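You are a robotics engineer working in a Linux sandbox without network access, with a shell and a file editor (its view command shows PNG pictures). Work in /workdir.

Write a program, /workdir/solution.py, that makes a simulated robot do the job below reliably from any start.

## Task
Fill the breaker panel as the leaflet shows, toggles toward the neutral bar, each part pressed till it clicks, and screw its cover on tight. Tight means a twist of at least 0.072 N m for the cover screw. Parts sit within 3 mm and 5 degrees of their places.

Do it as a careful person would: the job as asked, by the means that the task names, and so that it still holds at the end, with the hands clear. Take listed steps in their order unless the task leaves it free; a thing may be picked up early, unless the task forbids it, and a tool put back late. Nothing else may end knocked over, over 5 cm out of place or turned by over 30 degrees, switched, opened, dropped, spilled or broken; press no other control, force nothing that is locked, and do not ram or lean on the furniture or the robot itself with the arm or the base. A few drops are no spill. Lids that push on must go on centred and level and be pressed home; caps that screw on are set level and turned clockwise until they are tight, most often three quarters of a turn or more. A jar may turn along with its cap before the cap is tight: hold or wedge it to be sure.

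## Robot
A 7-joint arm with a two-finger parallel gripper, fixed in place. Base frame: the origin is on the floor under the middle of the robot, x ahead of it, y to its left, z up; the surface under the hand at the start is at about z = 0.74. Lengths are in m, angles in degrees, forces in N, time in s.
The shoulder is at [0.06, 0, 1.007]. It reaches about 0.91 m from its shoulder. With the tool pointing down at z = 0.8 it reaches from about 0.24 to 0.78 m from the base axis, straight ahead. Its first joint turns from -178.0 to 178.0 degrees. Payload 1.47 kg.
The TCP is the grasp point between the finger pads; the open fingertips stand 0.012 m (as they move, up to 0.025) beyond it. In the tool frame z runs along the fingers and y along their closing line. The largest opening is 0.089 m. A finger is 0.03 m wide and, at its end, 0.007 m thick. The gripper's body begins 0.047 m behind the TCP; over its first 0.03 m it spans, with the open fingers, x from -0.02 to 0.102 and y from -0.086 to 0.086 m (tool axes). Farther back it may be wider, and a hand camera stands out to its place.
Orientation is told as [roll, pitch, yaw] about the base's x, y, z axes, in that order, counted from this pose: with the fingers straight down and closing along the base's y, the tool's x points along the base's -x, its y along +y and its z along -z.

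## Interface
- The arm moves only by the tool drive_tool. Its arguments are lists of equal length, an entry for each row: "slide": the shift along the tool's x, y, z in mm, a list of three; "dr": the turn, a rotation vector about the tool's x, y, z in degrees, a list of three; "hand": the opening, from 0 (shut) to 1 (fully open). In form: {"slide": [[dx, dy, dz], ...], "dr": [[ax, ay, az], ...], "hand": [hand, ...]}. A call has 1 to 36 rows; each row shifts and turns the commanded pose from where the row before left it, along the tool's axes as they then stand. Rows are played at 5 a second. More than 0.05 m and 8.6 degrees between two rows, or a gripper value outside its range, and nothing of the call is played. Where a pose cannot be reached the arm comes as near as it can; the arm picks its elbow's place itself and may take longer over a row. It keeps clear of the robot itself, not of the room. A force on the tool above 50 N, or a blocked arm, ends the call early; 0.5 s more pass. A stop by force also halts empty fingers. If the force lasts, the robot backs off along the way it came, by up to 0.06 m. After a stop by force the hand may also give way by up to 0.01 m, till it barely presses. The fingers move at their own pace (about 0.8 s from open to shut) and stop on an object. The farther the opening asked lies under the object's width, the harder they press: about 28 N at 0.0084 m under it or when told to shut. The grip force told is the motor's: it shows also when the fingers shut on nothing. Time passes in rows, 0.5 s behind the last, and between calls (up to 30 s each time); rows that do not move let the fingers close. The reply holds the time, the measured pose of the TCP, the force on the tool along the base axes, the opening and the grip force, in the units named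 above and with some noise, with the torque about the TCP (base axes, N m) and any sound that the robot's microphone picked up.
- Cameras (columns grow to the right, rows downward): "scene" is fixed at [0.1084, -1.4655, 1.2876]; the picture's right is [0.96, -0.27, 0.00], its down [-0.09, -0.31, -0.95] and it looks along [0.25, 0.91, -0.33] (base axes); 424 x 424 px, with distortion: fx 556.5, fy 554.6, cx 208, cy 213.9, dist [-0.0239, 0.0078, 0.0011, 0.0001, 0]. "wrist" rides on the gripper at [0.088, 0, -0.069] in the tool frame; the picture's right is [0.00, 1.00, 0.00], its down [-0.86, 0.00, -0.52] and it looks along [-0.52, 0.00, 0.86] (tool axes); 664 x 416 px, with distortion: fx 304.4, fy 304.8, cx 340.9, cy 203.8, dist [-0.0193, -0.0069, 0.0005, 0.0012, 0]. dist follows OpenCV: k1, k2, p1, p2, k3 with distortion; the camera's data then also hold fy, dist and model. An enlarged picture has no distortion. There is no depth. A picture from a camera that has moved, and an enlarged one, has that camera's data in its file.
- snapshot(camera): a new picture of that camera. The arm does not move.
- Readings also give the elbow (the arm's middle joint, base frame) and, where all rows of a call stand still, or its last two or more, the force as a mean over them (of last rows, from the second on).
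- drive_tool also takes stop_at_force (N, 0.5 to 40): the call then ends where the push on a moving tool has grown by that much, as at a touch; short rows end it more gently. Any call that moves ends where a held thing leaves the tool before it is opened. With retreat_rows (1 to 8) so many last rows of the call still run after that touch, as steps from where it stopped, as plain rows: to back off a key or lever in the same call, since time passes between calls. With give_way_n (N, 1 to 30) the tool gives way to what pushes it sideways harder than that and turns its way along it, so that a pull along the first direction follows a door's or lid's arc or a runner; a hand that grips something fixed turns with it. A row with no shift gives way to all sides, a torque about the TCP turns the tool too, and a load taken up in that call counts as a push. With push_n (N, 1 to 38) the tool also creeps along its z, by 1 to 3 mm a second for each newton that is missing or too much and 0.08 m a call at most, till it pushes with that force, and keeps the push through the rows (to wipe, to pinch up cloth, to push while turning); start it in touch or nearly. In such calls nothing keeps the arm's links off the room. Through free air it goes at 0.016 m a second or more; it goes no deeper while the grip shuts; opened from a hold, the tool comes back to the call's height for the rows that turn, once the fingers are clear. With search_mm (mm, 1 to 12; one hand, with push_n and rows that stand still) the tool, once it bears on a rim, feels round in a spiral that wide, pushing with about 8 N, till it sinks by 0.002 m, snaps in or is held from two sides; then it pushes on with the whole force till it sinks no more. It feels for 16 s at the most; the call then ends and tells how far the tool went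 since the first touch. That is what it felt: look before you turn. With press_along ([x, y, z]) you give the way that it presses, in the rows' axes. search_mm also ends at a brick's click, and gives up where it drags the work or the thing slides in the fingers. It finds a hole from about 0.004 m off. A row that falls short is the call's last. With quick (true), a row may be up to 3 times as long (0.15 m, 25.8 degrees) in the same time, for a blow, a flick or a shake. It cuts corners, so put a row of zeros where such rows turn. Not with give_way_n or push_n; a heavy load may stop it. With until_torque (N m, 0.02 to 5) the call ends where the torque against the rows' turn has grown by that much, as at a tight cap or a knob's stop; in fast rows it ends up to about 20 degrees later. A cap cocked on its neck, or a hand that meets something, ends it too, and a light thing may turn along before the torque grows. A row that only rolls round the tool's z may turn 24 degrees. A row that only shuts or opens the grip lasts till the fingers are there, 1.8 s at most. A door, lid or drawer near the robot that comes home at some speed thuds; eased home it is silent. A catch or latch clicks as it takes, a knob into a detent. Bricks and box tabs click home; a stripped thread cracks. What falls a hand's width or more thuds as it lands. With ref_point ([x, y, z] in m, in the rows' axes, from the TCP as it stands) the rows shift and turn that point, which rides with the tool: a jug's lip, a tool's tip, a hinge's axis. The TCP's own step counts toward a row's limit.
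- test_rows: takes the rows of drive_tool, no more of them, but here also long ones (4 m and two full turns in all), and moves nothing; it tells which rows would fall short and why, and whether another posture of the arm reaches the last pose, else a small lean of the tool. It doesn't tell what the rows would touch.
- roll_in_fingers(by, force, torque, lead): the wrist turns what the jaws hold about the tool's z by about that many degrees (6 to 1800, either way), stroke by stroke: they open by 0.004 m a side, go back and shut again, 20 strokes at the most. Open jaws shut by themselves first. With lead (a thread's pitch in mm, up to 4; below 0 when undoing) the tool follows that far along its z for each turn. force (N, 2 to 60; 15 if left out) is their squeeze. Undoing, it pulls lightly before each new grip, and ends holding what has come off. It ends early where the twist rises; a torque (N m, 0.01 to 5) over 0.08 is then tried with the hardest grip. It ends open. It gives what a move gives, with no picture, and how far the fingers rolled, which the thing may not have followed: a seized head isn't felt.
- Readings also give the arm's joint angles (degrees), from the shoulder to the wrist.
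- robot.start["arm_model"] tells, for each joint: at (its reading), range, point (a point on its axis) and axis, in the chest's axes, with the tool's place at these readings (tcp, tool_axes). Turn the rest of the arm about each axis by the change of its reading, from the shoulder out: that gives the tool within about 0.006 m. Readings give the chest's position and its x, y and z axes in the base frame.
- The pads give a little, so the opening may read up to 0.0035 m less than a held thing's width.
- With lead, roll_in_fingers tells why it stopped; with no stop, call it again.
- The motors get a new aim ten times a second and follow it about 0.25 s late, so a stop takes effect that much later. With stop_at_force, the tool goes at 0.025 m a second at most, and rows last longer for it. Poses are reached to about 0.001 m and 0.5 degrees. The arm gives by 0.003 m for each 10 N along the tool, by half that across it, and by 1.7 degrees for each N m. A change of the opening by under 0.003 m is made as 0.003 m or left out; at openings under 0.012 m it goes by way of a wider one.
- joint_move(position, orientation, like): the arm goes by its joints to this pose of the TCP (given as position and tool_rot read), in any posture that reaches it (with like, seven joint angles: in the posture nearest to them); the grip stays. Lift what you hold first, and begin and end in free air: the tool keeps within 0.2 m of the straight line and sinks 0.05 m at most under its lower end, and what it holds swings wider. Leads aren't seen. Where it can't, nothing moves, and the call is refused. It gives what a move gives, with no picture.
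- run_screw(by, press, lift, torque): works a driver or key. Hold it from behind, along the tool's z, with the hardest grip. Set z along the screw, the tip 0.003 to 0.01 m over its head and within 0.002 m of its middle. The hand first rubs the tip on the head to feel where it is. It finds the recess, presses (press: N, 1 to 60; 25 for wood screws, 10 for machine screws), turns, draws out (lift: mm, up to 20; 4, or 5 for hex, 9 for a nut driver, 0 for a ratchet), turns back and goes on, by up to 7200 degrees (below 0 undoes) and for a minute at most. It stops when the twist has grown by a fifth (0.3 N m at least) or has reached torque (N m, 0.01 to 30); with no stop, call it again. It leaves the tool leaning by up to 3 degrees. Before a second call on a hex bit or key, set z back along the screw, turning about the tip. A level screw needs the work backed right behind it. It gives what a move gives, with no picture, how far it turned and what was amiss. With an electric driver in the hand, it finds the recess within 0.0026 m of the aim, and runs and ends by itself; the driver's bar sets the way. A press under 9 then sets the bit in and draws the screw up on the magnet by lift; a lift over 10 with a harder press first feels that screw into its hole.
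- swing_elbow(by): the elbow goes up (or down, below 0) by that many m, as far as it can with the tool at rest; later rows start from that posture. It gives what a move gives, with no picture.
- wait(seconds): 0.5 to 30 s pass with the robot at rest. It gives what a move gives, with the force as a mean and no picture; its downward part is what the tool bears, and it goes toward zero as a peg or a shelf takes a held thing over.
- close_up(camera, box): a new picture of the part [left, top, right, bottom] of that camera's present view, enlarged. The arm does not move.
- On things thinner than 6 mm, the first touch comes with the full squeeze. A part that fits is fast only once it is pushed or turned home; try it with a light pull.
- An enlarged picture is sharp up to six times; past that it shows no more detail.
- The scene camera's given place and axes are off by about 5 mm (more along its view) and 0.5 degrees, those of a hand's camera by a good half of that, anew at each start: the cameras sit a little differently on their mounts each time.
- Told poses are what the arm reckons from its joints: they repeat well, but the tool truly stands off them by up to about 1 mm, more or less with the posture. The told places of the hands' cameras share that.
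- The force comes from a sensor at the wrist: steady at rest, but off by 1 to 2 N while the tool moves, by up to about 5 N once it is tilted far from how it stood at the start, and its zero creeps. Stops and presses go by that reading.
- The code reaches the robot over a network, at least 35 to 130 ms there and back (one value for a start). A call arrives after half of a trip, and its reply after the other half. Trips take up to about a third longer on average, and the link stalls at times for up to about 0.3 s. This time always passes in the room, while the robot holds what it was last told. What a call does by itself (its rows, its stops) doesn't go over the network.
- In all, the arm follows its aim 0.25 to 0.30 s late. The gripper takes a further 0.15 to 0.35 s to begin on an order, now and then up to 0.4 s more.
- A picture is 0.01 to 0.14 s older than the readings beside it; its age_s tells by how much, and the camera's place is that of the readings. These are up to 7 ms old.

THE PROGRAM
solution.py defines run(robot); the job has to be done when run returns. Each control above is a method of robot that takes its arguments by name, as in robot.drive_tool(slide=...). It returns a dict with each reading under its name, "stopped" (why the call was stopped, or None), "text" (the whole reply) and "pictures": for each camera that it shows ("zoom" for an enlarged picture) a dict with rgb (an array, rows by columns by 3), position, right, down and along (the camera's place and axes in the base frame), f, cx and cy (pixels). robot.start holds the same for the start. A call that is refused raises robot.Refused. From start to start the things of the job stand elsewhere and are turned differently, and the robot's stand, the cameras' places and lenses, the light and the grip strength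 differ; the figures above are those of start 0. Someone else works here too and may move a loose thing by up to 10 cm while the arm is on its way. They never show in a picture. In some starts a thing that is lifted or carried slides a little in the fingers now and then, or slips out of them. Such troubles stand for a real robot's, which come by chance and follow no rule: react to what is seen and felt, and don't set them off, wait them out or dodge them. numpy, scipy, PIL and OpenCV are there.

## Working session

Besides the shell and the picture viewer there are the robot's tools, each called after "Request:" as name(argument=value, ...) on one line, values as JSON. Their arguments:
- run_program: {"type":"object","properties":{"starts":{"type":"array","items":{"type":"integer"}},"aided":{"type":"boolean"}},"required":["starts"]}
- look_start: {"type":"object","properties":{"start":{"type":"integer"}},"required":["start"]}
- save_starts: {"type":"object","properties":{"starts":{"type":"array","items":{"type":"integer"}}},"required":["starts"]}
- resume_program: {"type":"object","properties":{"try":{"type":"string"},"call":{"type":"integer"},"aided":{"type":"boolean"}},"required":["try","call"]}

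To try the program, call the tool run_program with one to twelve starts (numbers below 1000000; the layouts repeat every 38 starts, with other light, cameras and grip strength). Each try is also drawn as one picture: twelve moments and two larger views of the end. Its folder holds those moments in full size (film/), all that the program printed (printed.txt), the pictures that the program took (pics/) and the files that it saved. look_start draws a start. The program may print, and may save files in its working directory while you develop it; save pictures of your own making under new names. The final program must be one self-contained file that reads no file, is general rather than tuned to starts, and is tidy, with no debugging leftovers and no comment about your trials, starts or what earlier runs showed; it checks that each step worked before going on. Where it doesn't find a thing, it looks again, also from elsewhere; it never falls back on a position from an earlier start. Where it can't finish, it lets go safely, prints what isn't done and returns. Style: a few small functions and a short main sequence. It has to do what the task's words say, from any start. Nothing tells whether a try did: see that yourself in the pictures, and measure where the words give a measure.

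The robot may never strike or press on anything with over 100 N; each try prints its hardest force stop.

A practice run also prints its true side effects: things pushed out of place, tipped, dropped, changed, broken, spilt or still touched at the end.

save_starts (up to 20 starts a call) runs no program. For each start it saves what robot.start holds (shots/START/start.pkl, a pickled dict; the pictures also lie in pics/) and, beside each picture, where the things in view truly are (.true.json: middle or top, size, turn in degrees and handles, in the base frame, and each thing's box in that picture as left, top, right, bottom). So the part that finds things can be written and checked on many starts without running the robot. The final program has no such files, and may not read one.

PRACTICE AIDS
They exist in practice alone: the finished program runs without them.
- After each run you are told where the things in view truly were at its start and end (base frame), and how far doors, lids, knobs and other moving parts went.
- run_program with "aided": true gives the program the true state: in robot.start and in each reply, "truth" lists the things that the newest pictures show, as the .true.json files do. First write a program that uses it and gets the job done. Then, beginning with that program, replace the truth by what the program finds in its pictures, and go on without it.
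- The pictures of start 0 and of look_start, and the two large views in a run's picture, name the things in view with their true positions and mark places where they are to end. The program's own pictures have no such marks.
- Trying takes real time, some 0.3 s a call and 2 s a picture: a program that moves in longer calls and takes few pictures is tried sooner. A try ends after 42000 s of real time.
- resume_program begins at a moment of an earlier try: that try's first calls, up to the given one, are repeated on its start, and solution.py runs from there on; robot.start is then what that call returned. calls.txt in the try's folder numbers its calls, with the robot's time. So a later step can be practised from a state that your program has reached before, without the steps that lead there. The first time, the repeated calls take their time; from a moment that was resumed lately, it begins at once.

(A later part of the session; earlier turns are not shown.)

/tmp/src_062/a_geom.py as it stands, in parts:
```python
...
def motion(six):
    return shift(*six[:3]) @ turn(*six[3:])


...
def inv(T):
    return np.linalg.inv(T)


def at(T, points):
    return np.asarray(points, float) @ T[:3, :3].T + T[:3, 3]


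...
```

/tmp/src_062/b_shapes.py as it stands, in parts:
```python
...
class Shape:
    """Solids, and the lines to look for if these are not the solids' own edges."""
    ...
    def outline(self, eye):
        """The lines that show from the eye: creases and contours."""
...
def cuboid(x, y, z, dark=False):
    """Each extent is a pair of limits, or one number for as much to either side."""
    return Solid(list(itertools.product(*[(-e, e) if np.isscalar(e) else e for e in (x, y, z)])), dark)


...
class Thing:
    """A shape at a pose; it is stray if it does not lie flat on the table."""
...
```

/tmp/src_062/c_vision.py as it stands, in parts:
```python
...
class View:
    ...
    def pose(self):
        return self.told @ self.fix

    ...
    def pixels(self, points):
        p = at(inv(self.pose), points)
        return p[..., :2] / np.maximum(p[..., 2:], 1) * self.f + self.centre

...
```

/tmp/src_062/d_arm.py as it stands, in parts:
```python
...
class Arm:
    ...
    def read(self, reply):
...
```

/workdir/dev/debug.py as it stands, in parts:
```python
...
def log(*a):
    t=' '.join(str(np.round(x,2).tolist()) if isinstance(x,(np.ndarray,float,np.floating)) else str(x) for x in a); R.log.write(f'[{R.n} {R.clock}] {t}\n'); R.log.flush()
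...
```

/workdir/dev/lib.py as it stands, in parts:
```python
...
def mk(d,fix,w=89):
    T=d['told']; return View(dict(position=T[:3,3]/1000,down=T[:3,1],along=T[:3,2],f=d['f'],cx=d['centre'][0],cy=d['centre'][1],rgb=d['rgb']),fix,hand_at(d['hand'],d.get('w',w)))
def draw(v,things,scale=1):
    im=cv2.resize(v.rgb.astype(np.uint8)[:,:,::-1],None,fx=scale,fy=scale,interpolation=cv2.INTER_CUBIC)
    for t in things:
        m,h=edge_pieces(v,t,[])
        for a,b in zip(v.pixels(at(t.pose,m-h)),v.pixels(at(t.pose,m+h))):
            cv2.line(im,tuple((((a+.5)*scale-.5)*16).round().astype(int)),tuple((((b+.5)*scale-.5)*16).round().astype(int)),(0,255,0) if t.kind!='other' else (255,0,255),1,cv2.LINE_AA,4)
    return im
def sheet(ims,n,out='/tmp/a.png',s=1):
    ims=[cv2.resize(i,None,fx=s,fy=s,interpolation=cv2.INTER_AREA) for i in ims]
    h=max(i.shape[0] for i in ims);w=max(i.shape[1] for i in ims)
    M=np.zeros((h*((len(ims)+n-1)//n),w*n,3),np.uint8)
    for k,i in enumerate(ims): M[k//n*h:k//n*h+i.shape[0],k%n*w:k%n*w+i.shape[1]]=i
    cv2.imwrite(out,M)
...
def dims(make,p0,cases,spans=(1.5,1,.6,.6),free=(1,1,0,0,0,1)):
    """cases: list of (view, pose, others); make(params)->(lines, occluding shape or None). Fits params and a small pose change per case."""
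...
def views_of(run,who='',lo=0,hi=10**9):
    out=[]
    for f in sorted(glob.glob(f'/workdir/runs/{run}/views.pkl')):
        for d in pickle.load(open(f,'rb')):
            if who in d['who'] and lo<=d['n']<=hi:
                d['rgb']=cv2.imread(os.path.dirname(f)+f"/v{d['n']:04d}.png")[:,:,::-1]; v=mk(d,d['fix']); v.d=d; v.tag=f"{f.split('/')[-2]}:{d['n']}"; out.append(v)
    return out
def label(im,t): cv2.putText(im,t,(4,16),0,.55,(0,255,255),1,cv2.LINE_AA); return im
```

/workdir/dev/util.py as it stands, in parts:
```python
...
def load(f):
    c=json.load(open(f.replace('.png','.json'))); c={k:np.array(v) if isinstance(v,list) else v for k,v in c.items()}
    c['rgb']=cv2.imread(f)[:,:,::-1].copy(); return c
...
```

```bash
cd /workdir; cat > dev/t_cal8.py <<'E'
import glob,re,json,numpy as np
out=[]
for f in sorted(glob.glob('/workdir/runs/0[4-6]*_start*/log.txt')):
    v=[];prev=False
    for l in open(f):
        m=re.search(r'fit check_load (blue|red|green) q ([\d.]+) (\[.*\])',l)
        if 'fit take' in l: prev=True
        if m and prev and float(m[2])>.8: v.append(json.loads(m[3])[:3]); prev=False
    if len(v)>4: out.append((f.split('/')[-2],*np.median(v,0)))
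a=np.array([o[1:] for o in out]); print(len(a),a.mean(0).round(2),a.std(0).round(2))
for o in sorted(out,key=lambda o:-abs(o[2])-abs(o[3]-a[:,2].mean())/2)[:14]: print(o[0],np.round(o[1:],1))
E
python3 dev/t_cal8.py; grep -n "def hand_shape" -B2 -A26 src/b_shapes.py; sed -n 60,150p src/c_vision.py
```

```text
82 [ 0.19  0.07 -0.07] [0.39 0.36 0.64]
062_start236 [ 2.   2.7 -3. ]
061_start208 [-1.   0.   3.2]
048_start57 [-0.7 -0.2  1.6]
059_start202 [ 0.2 -0.6  0.6]
061_start210 [ 1.   0.3 -1.1]
054_start123 [0.1 0.4 0.5]
046_start41 [0.  0.6 0.1]
061_start199 [-0.5 -0.3  0.6]
051_start24 [ 0.2 -0.2  0.8]
059_start194 [-0.6 -0.4  0.5]
046_start55 [ 0.2  0.5 -0.3]
062_start231 [ 0.5  0.4 -0.5]
048_start56 [ 0.1  0.1 -1. ]
052_start62 [ 0.6  0.2 -0.8]
157-
158-@functools.lru_cache(maxsize=None)
159:def hand_shape(opening):
160-    """The gripper with its camera and the last link, in the tool frame."""
161-    half, tip = opening / 2, tip_reach(opening)
162-    solids = [Solid([[x * s, y, z] for s in (1, -1) for y in (53, -53) for x, z in ((24, -43), (38, -150))]),
163-              cuboid((-58, -30), 20, (-122, -78)), lathe((45, -150), (45, -295), n=8),
164-              Solid([[x, y, z] for y in (14, -14) for x, z in ((74, -78), (95, -58), (108, -85), (35, -128))])]
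165-    for s in (1, -1):
166-        knuckle = (half, tip - 53), (half + 32, tip - 53)
167-        links = (*knuckle, (half + 13, tip - 39)), (*knuckle, (56 + 0.74 * half, -33 - 0.66 * half), (50, -92))
168-        solids += [cuboid(15, sorted((s * half, s * (half + 7))), (tip - 10, tip)),
169-                   cuboid(15, sorted((s * half, s * (half + 13))), (tip - 50, tip - 10)),
170-                   *[Solid([[x, s * y, z] for x in (8, -8) for y, z in link]) for link in links]]
171-    return Shape(solids)
172-
173-
174-class Thing:
175-    """A shape at a pose; it is stray if it does not lie flat on the table."""
176-
177-    def __init__(self, kind, shape, pose, stray=False):
178-        self.kind, self.shape, self.pose, self.stray = kind, shape, pose, stray
179-
180-    @property
181-    def middle(self):
182-        return at(self.pose, self.shape.middle)
183-
184-    @property
185-    def corners(self):
        return self.f / at(inv(self.pose), points)[..., 2]

    def cover(self, things, margin=0, above=0):
        """Mask of the pixels that the things take up, without their parts that end under a level."""
        mask = np.zeros(self.rgb.shape[:2], np.uint8)
        for thing in things:
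            for solid in thing.shape.solids:
                points = at(thing.pose, solid.points)
                points = points[at(inv(self.pose), points)[:, 2] > 12]
                if len(points) and points[:, 2].max() > above:
                    hull = cv2.convexHull(self.pixels(points).round().astype(np.int32))
                    cv2.fillConvexPoly(mask, hull, 1)
                    if margin:
                        cv2.polylines(mask, [hull], True, 1, 1 + int(2 * margin * self.scale(points).min()))
        return mask > 0

    def free(self):
        """Mask of the pixels that the fingers leave free."""
        return ~self.cover([self.hand], 1.5)

    def tones(self):
        """For each colour a picture of how surely a pixel has it, judged against the table's wood."""
        red, green, blue = np.log(self.smooth + 12).transpose(2, 0, 1)
        wood = (np.abs(red - green - 0.2) < 0.12) & (np.abs(green - blue - 0.35) < 0.16)
        wood_red, wood_yellow = (np.median(c[wood]) if wood.mean() > 0.1 else usual
                                 for c, usual in ((red - green, 0.18), (green - blue, 0.3)))
        redder, yellower = red - green - wood_red, green - blue - wood_yellow
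        light = green - np.percentile(green[self.free], 85)
        tones = {"red": ramp(redder, 0.15, 0.3) * ramp(yellower - 0.4 * redder, -0.05, -0.15),
                 "blue": ramp(yellower, -0.45, -0.6),
                 "green": ramp(redder, -0.35, -0.5) * ramp(yellower, -0.3, -0.15)}
        plain = np.clip(1 - sum(tones.values()), 0, 1)
        grey = ramp(yellower, -0.1, -0.17) * plain
        tones["dark"] = np.maximum(grey * ramp(light, -0.4, -0.6), plain * ramp(light, -1.1, -1.4))
        tones["white"] = grey * ramp(light, -0.7, -0.45)
        tones["wood"] = np.clip(1 - sum(tones.values()), 0, 1)
        return {name: tone * self.free for name, tone in tones.items()}

    def sample(self, image, pixels):
        grid = np.asarray(pixels, np.float32)
        flat = grid.reshape(len(grid), -1, 2)
        values = cv2.remap(np.asarray(image, np.float32), flat, None, cv2.INTER_LINEAR)
        return values.reshape(grid.shape[:-1] + np.shape(image)[2:])

    def sees(self, points, things=()):
        if not len(points):
            return np.zeros(0, bool)
        seen = self.sample(self.free, self.pixels(points)) > 0.99
        return seen & ~hidden(points.reshape(-1, 3), self.eye, things).reshape(seen.shape)


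def edge_pieces(view, thing, others):
    """The visible pieces of a thing's outline, in its own frame."""
    lines = thing.shape.outline(at(inv(thing.pose), view.eye))
    middles, halves, _ = pieces(lines, 7)
    seen = view.sees(at(thing.pose, middles), [thing, *others])
    return middles[seen], halves[seen]


def edges_near(view, middles, halves, span):
    """The edge within span of each piece: its pixel, the direction across it, and its strength up to 1."""
    pixels = view.pixels(middles)
    along = view.pixels(middles + halves) - pixels
    across = along[:, ::-1] * [1, -1] / (np.linalg.norm(along, axis=1, keepdims=True) + 1e-9)
    scale = view.scale(middles.mean(0))
    stride = max(0.5, scale / 8)
    count = int(np.ceil(span * scale / stride))
    offsets = np.arange(-count - 3, count + 4) * stride
    grid = (pixels[:, None, None] + along[:, None, None] * np.linspace(-0.8, 0.8, 7)[:, None]
            + across[:, None, None] * offsets[:, None, None])
    colours = view.sample(view.light, grid).mean(2)
    step = np.linalg.norm(colours[:, 4:] - colours[:, :-4], axis=2)
    low, peak, high = step[:, :-2], step[:, 1:-1], step[:, 2:]
    contrast = (peak >= np.maximum(low, high)) * peak / (colours[:, 3:-3].mean(2) + 0.02)
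    places = offsets[3:-3] + stride * np.clip((high - low) / (4 * peak - 2 * low - 2 * high + 1e-9), -0.5, 0.5)
    best = np.arange(len(pixels)), (np.sqrt(contrast) * np.exp(-0.5 * (places / offsets[-2]) ** 2)).argmax(1)
    return pixels + across * places[best][:, None], across, ramp(contrast[best], 0, 0.45)


def edge_quality(views, thing, others=(), span=0.8):
    """The share of a thing's visible outline that the pictures bear out."""
    shares = []
    for view in views:
        middles, halves = edge_pieces(view, thing, others)
        if len(middles) >= 6:
            shares += list(edges_near(view, at(thing.pose, middles), halves @ thing.pose[:3, :3].T, span)[2])
    return np.mean(shares) if shares else 0.0
```

```bash
cd /workdir; cat > dev/t_fi.py <<'E'
exec(open('/workdir/dev/lib.py').read())
ims=[]
for run in ('062_start228','062_start236'):
    vs=views_of(run,'',0,50); fix=vs[-1].d['fix']
    for v in [x for x in vs if 'panel_views' in x.d['who']][4:5]+[vs[0]]:
        v.fix=fix; print(v.tag,v.d['w'],v.size,v.f)
        for s in (-1,1):
            c=v.pixels(at(v.hand.pose,[0,s*48,0])); S=6; w=55
            M=np.array([[S,0,-S*(c[0]-w)],[0,S,-S*(c[1]-w*.8)]]); im=cv2.warpAffine((255*(v.rgb[:,:,::-1]/255)**.6).astype(np.uint8),M,(2*w*S,int(1.5*w*S)),flags=cv2.INTER_CUBIC)
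            L=v.hand.shape.outline(at(inv(v.hand.pose),v.eye))
            for a,b in L:
                if min(a[2],b[2])>-45:
                    p=v.pixels(at(v.hand.pose,[a,b]))@M[:,:2].T+M[:,2]; cv2.line(im,tuple(p[0].round().astype(int)),tuple(p[1].round().astype(int)),(0,255,0),1,cv2.LINE_AA)
            ims.append(label(im,v.tag))
sheet(ims,4,s=.6)
E
python3 dev/t_fi.py
```

```text
062_start228:14 88.7 [664 415] 523.6
062_start228:1 88.7 [664 415] 283.2
062_start236:14 88.8 [664 415] 523.0
062_start236:1 88.8 [664 415] 283.2
```

View /tmp/a.png

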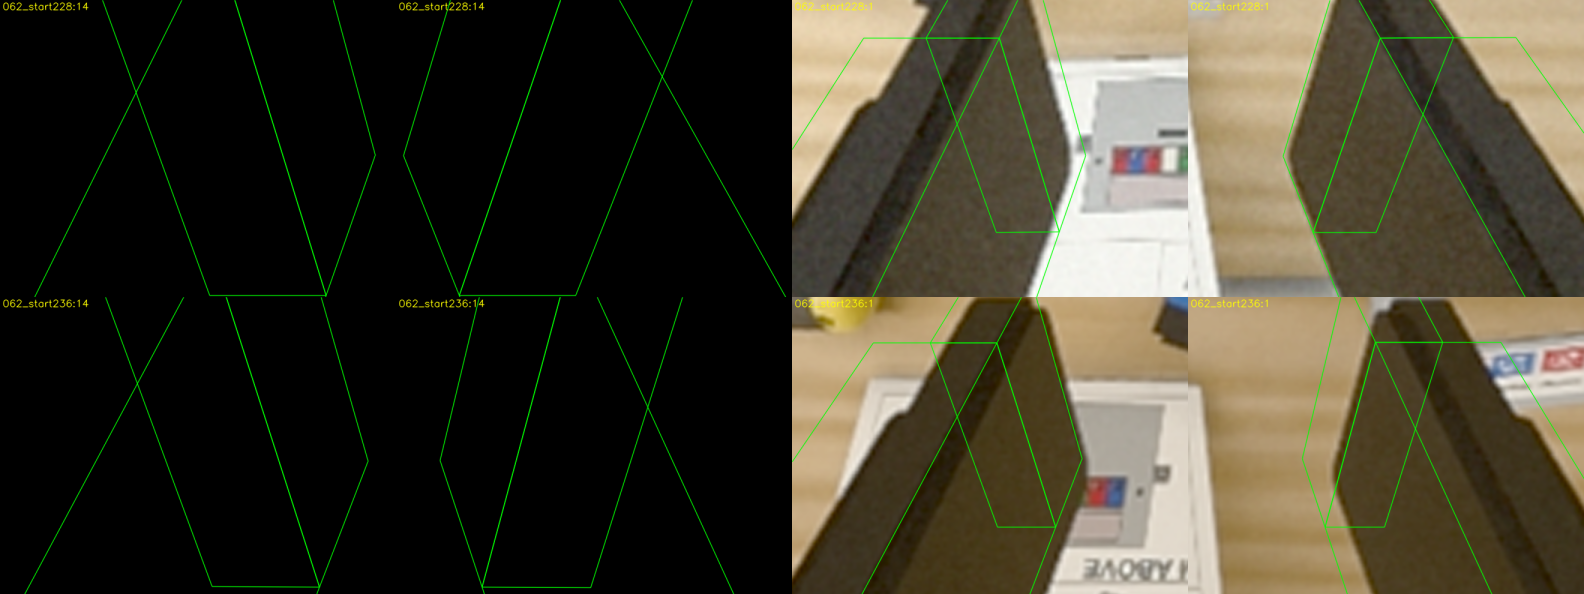

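```bash
cd /workdir; sed -n 1,157p src/b_shapes.py; sed -n 105,109p src/a_geom.py
```

```text
# ---------------------------------------------------------------- shapes

def pieces(lines, length):
    """Cuts lines into pieces; gives their middles, half lengths as vectors and line numbers."""
    way = lines[:, 1] - lines[:, 0]
    count = np.ceil(np.linalg.norm(way, axis=1) / length).astype(int)
    line = np.repeat(np.arange(len(lines)), count)
    part = (np.concatenate([np.arange(n) for n in count]) + 0.5) / count[line]
    return lines[line, 0] + way[line] * part[:, None], way[line] / count[line, None] / 2, line


class Solid:
    """A convex body with its face planes and its edges."""

    def __init__(self, corners, dark=False):
        self.corners, self.dark = np.array(corners, float), dark
        hull = ConvexHull(self.corners)
        self.planes = np.unique(hull.equations.round(5), axis=0)
        self.faces, self.outward = self.corners[hull.simplices], hull.equations[:, :3]
        ends, normals = [], []
        for i, neighbours in enumerate(hull.neighbors):
            for k, j in enumerate(neighbours):
                if j > i and hull.equations[i, :3] @ hull.equations[j, :3] < 0.9999:
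                    ends.append(self.corners[np.delete(hull.simplices[i], k)])
                    normals.append(hull.equations[[i, j], :3])
        self.ends, self.normals = np.array(ends), np.array(normals)
        spacing = 6 if np.ptp(self.corners, axis=0).max() > 31 else 2.5
        self.points = np.vstack([self.corners, pieces(self.ends, spacing)[0]])


class Shape:
    """Solids, and the lines to look for if these are not the solids' own edges."""

    def __init__(self, solids, lines=None):
        self.solids, self.lines = solids, None if lines is None else np.array(lines, float)
        self.corners = np.vstack([s.corners for s in solids])
        self.middle = (self.corners.min(0) + self.corners.max(0)) / 2
        self.radius = np.linalg.norm(self.corners - self.middle, axis=1).max()
        self.planes = np.vstack([s.planes for s in solids])
        self.firsts = np.cumsum([0] + [len(s.planes) for s in solids[:-1]])
        self.ends = np.vstack([s.ends for s in solids])
        self.normals = np.vstack([s.normals for s in solids])
        self.points = np.vstack([s.points for s in solids])

    def distance(self, points):
        """How far each point lies outside, at least."""
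        heights = points @ self.planes[:, :3].T + self.planes[:, 3]
        return np.maximum.reduceat(heights, self.firsts, axis=1).min(1)

    def screen(self, points, eye):
        """At what share of its way to the eye each point gets past this shape; 0 if that is not in the way."""
        height = points @ self.planes[:, :3].T + self.planes[:, 3] + 0.25
        rise = (eye - points) @ self.planes[:, :3].T + 1e-9
        enter = np.maximum.reduceat(np.where(rise < 0, -height / rise, 0), self.firsts, axis=1)
        leave = np.minimum.reduceat(np.where(rise > 0, -height / rise, 1), self.firsts, axis=1)
        return np.where(np.maximum(enter, 0) < np.minimum(leave, 1), leave, 0).max(1)

    def skin(self):
        """Places spread evenly over the surface, from the middle; their normals, and which of them are dark."""
        rng = np.random.default_rng(0)
        faces = np.vstack([s.faces for s in self.solids])
        normals = np.vstack([s.outward for s in self.solids])
        dark = np.concatenate([[s.dark] * len(s.faces) for s in self.solids])
        areas = np.linalg.norm(np.cross(faces[:, 1] - faces[:, 0], faces[:, 2] - faces[:, 0]), axis=1).cumsum()
        face = np.searchsorted(areas, np.linspace(0, areas[-1], 400))
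        places = np.einsum("pc,pck->pk", rng.dirichlet([1, 1, 1], len(face)), faces[face])
        bare = self.distance(places + normals[face]) > 0.2
        return places[bare] - self.middle, normals[face][bare], dark[face][bare].astype(int)

    def outline(self, eye):
        """The lines that show from the eye: creases and contours."""
        if self.lines is not None:
            return self.lines
        facing = np.einsum("efk,ek->ef", self.normals, eye - self.ends[:, 0]) > 0
        crease = (self.normals[:, 0] * self.normals[:, 1]).sum(1) < 0.9
        return self.ends[(facing[:, 0] != facing[:, 1]) | (facing[:, 0] & crease)]


def cuboid(x, y, z, dark=False):
    """Each extent is a pair of limits, or one number for as much to either side."""
    return Solid(list(itertools.product(*[(-e, e) if np.isscalar(e) else e for e in (x, y, z)])), dark)


def ring(radius, z, x=0.0, y=0.0, n=16):
    angles = np.arange(n) * 2 * np.pi / n
    return np.c_[x + radius * np.cos(angles), y + radius * np.sin(angles), np.full(n, z)]


def lathe(*profile, n=16):
    return Solid(np.vstack([ring(radius, z, n=n) for radius, z in profile]))


def loop(corners):
    return list(zip(corners, np.roll(corners, 1, axis=0)))


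def rectangle(x, y, z):
    return np.array([[x[0], y[0], z], [x[1], y[0], z], [x[1], y[1], z], [x[0], y[1], z]], float)


# The panel's frame lies on the table under the middle socket: x away from the neutral bar, y along the row.
LEAFLET_ORDER = ("blue", "red", "green", "white", "red", "blue", "red")
SLOTS = 25.4 * np.arange(3, -4, -1)
FLOOR, SOCKET, RIM, LID, POST, TROUGH = 4.7, 6.5, 52.0, 55.0, 109.0, -78.0
CONTACTS = [rectangle((-15, 15), (y - 6, y + 6), SOCKET) for y in SLOTS]
PANEL = Shape(
    [cuboid((-120, -117), 125, (0, RIM)), cuboid((67, 70), 125, (0, RIM)),
     cuboid((-120, 70), (122, 125), (0, RIM)), cuboid((-120, 70), (-125, -122), (0, RIM)),
     cuboid(11, (98, 122), (0, RIM)), cuboid(11, (-122, -98), (0, RIM)),
     cuboid((-120, 70), 125, (0, FLOOR)), cuboid(32, 88.5, (0, SOCKET - 0.1)),
     cuboid((30.2, 32), 88.5, (0, 12.8)), cuboid((-32, -30.2), 88.5, (0, 12.8)),
     *[cuboid(32, np.clip((y - 2, y + 2), -88.5, 88.5), (0, 12.8)) for y in 25.4 * np.arange(-3.5, 4)],
     cuboid((TROUGH - 9.5, TROUGH + 9.5), 53, (0, 25.4)),
     cuboid((-36, -14), (125, 146), (0, 12)), cuboid((-36, -14), (-146, -125), (0, 12))],
    [line for corners in CONTACTS + [rectangle((-11, 11), (y - 11, y + 11), RIM) for y in (POST, -POST)]
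     for line in loop(corners)])

# The cover's frame is the panel's when it is on, lifted to the rim.
LABELS = [rectangle((27.5, 44), (y - 10.7, y + 10.7), 3.1) for y in SLOTS]
HANDLE = -37.0
COVER = Shape(
    [cuboid((-120, -20), 125, (0, 3)), cuboid((20, 70), 125, (0, 3)),
     cuboid(20, (89.7, 125), (0, 3)), cuboid(20, (-125, -89.7), (0, 3)),
     cuboid((HANDLE - 6, HANDLE + 6), 24, (3, 21), dark=True)],
    [line for corners in LABELS + [rectangle((-119.7, 70), (-124.8, 124.8), 3),
                                   rectangle((-20, 20), (-89.7, 89.7), 3)]
     for line in loop(corners)])

# A breaker stands on its frame's origin as in the panel, its toggle toward -x.
BLANK = Shape([cuboid(29.5, 9.3, (0, 6.3), dark=True), cuboid(35.6, 11.9, (6.3, 30), dark=True),
               cuboid(35.6, 11.9, (30, 44.9)),
               Solid(np.vstack([rectangle((-x, x), (-y, y), z)
                                for x, y, z in ((19, 12.25, 44.9), (19, 12.25, 59.5), (17.5, 10.75, 61))]))])
BREAKER = Shape(BLANK.solids + [Solid([[x + lean, y, z] for x in (-8.3, -2.3) for y in (-5.6, 5.6)
                                       for lean, z in ((0, 61), (-4.1, 70.8))], dark=True)])
ROW = Shape([Solid(at(shift(0, y, SOCKET), solid.corners)) for colour, y in zip(LEAFLET_ORDER, SLOTS)
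             for solid in (BLANK if colour == "white" else BREAKER).solids[1:]])
BAR = Shape([cuboid(6, 50, 8)] + [Solid(np.vstack([ring(2.7, z, y=y, n=8) for z in (8, 11)]))
                                  for y in 12.0 * np.arange(-3.5, 4)])
# A screw's frame lies in the middle of its head, the shank along -z.
SCREW = Shape([lathe((4.5, -2), (4.5, 0.8), (3.5, 2)), lathe((1.6, -16), (2.4, -15.2), (2.4, -2))])
LEAFLET = Shape([Solid([[x, y, z] for y in (-210, 210) for x, z in ((0, 0), (153, 265), (158, 265), (193, 0))])],
                loop(np.array([[0, -210, 1], [0, 210, 1], [153, 210, 265], [153, -210, 265]])))

Kind = collections.namedtuple("Kind", "shape colour rests")
UPRIGHT, ON_SIDE, LYING, ON_HEAD = [np.eye(4)], [turn(x=90), turn(x=-90)], turn(y=80), turn(y=180)
KINDS = {"leaflet": Kind(LEAFLET, "white", UPRIGHT), "cover": Kind(COVER, "white", UPRIGHT),
         **{colour: Kind(BREAKER, colour, UPRIGHT + ON_SIDE) for colour in ("red", "blue", "green")},
         "white": Kind(BLANK, "white", UPRIGHT + ON_SIDE),
         "bar": Kind(BAR, "white", [turn(y=roll) for roll in (0, 90, -90, 180)]),
         "screw": Kind(SCREW, "white", [LYING])}
WRIST = Shape([lathe((30, -55), (55, -25), (55, 25), (30, 55), n=6)])




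def tip_reach(width):
    """How far the fingertips stand beyond the TCP at an opening."""
    return np.sqrt(55.0 ** 2 - (width / 2 - 9.0) ** 2) - 30.0
```

```bash
cd /workdir; cat > dev/t_fi2.py <<'E'
exec(open('/workdir/dev/lib.py').read())
ims=[]
for run in ('062_start228','062_start236','062_start231'):
    vs=views_of(run,'',0,8)
    ims+=[label(np.ascontiguousarray(v.rgb[:,:,::-1]),v.tag+f' {v.f:.0f}') for v in vs[:3]]
sheet(ims,3,s=.7)
v=views_of('062_start228','',0,1)[0]
im=cv2.resize((255*(v.rgb[215:,130:550,::-1]/255)**.5).astype(np.uint8),None,fx=3.3,fy=3.3,interpolation=cv2.INTER_CUBIC)
a=cv2.imread('/tmp/a.png'); cv2.imwrite('/tmp/a.png',np.vstack([a[:,:im.shape[1]],im]))
E
python3 dev/t_fi2.py
```

```text
(no output)
```

View /tmp/a.png

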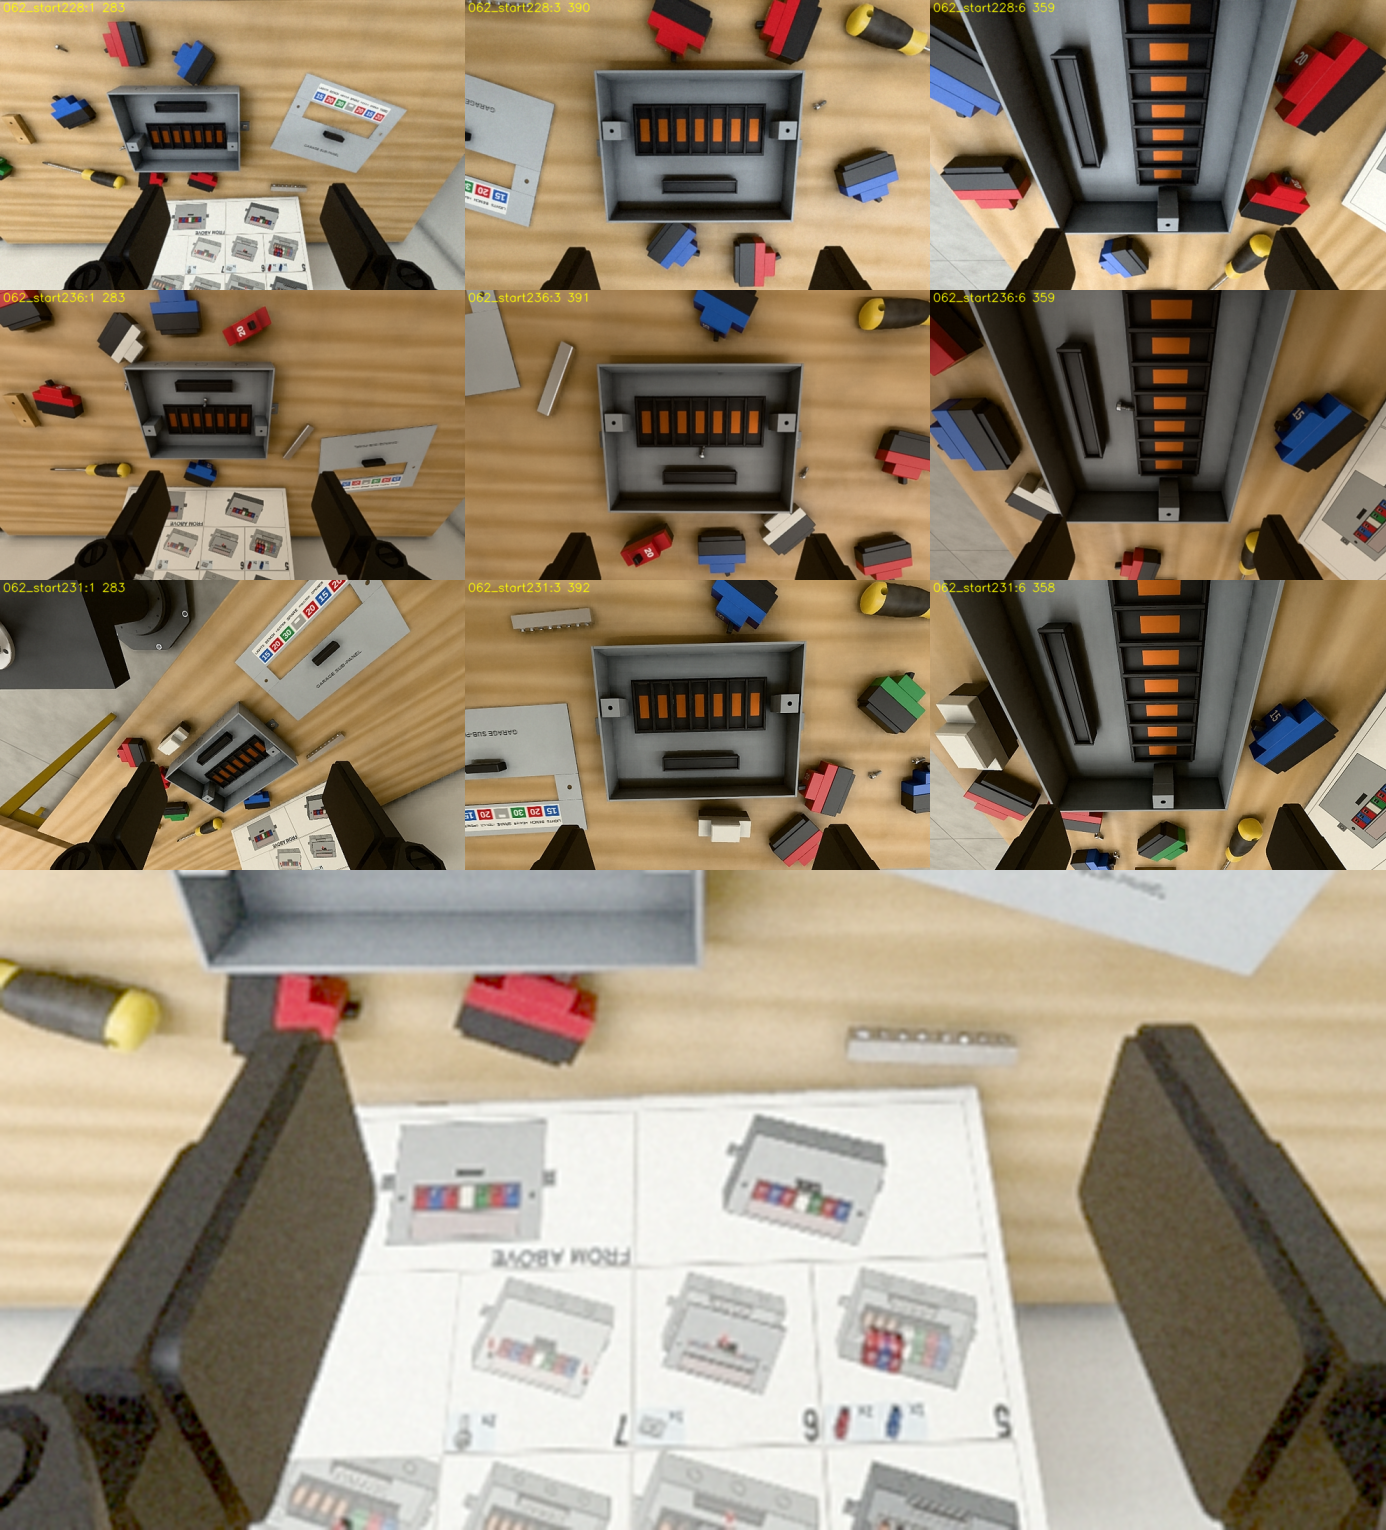

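```bash
cd /workdir; cat > dev/t_fi3.py <<'E'
exec(open('/workdir/dev/lib.py').read())
np.set_printoptions(suppress=True,linewidth=170)
def firsts():
    out=[]
    for d in sorted(glob.glob('/workdir/runs/0[56]*_start*')+glob.glob('/workdir/runs/04[6-9]*_start*')):
        if not os.path.exists(d+'/views.pkl'): continue
        X=pickle.load(open(d+'/views.pkl','rb'))
        if len(X)<12 or X[0]['n']!=1: continue
        x=X[0]; x['rgb']=cv2.imread(d+"/v0001.png")[:,:,::-1]; v=mk(x,X[-1]['fix']); v.d=x; v.tag=os.path.basename(d); v.free=np.ones(v.rgb.shape[:2],bool); out.append(v)
    return out
def make(p):
    y0,z0,x1,z1,y2,y3=p; L=[]
    for s in (1,-1):
        L+=[[[-12,s*y0,z0],[12,s*y0,z0]],[[x1,s*y0,z0-3],[x1,s*y0,z0-33]],[[15,s*(y0+3),z1],[15,s*(y0+7),z1]],[[15,s*y2,z1-1],[15,s*y2,z1-9]],[[15,s*y3,z1-13],[15,s*y3,z1-27]]]
    return L,None
if __name__=='__main__':
    V=firsts(); print(len(V),collections.Counter(round(v.d['w'],1) for v in V))
    good=[v for v in V if '236' not in v.tag and '208' not in v.tag]
    p=[44.6,12,-15,13,51.5,53]
    for part in (good[0::4],good[1::4],good[2::4],good[3::4]):
        q,X=dims(make,p,[(v,v.hand.pose,[]) for v in part],spans=(2,1.5,1,.6),free=(1,1,1,0,0,0)); print(q.round(2),X.mean(0).round(2),X.std(0).round(2))
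    ims=[]
    for v,x in list(zip(part,X))[:4]:
        t=Thing('t',Shape([cuboid(1,1,(-90,-89))],make(q)[0]),v.hand.pose@motion(x)); ims.append(draw(v,[t],3)[690:1200,400:1640])
    sheet(ims[:3],1)
E
time python3 dev/t_fi3.py
```

```text
100 Counter({88.8: 43, 88.9: 32, 88.7: 25})
[ 44.63  11.29 -14.61  11.28  52.32  53.08] [-0.02  0.1  -0.03  0.    0.    0.  ] [0.36 0.36 0.58 0.   0.   0.  ]
[ 44.46  10.93 -14.26  11.19  52.3   53.16] [-0.04 -0.01 -0.04  0.    0.    0.  ] [0.31 0.33 0.36 0.   0.   0.  ]
[ 44.62  11.2  -14.57  11.21  52.37  53.02] [-0.04  0.06 -0.05  0.    0.    0.  ] [0.42 0.38 0.37 0.   0.   0.  ]
[ 44.48  11.   -14.34  11.18  52.29  53.04] [-0.05  0.08 -0.03  0.    0.    0.  ] [0.37 0.3  0.49 0.   0.   0.  ]
real	0m18.597s
user	0m29.268s
sys	0m0.339s
```

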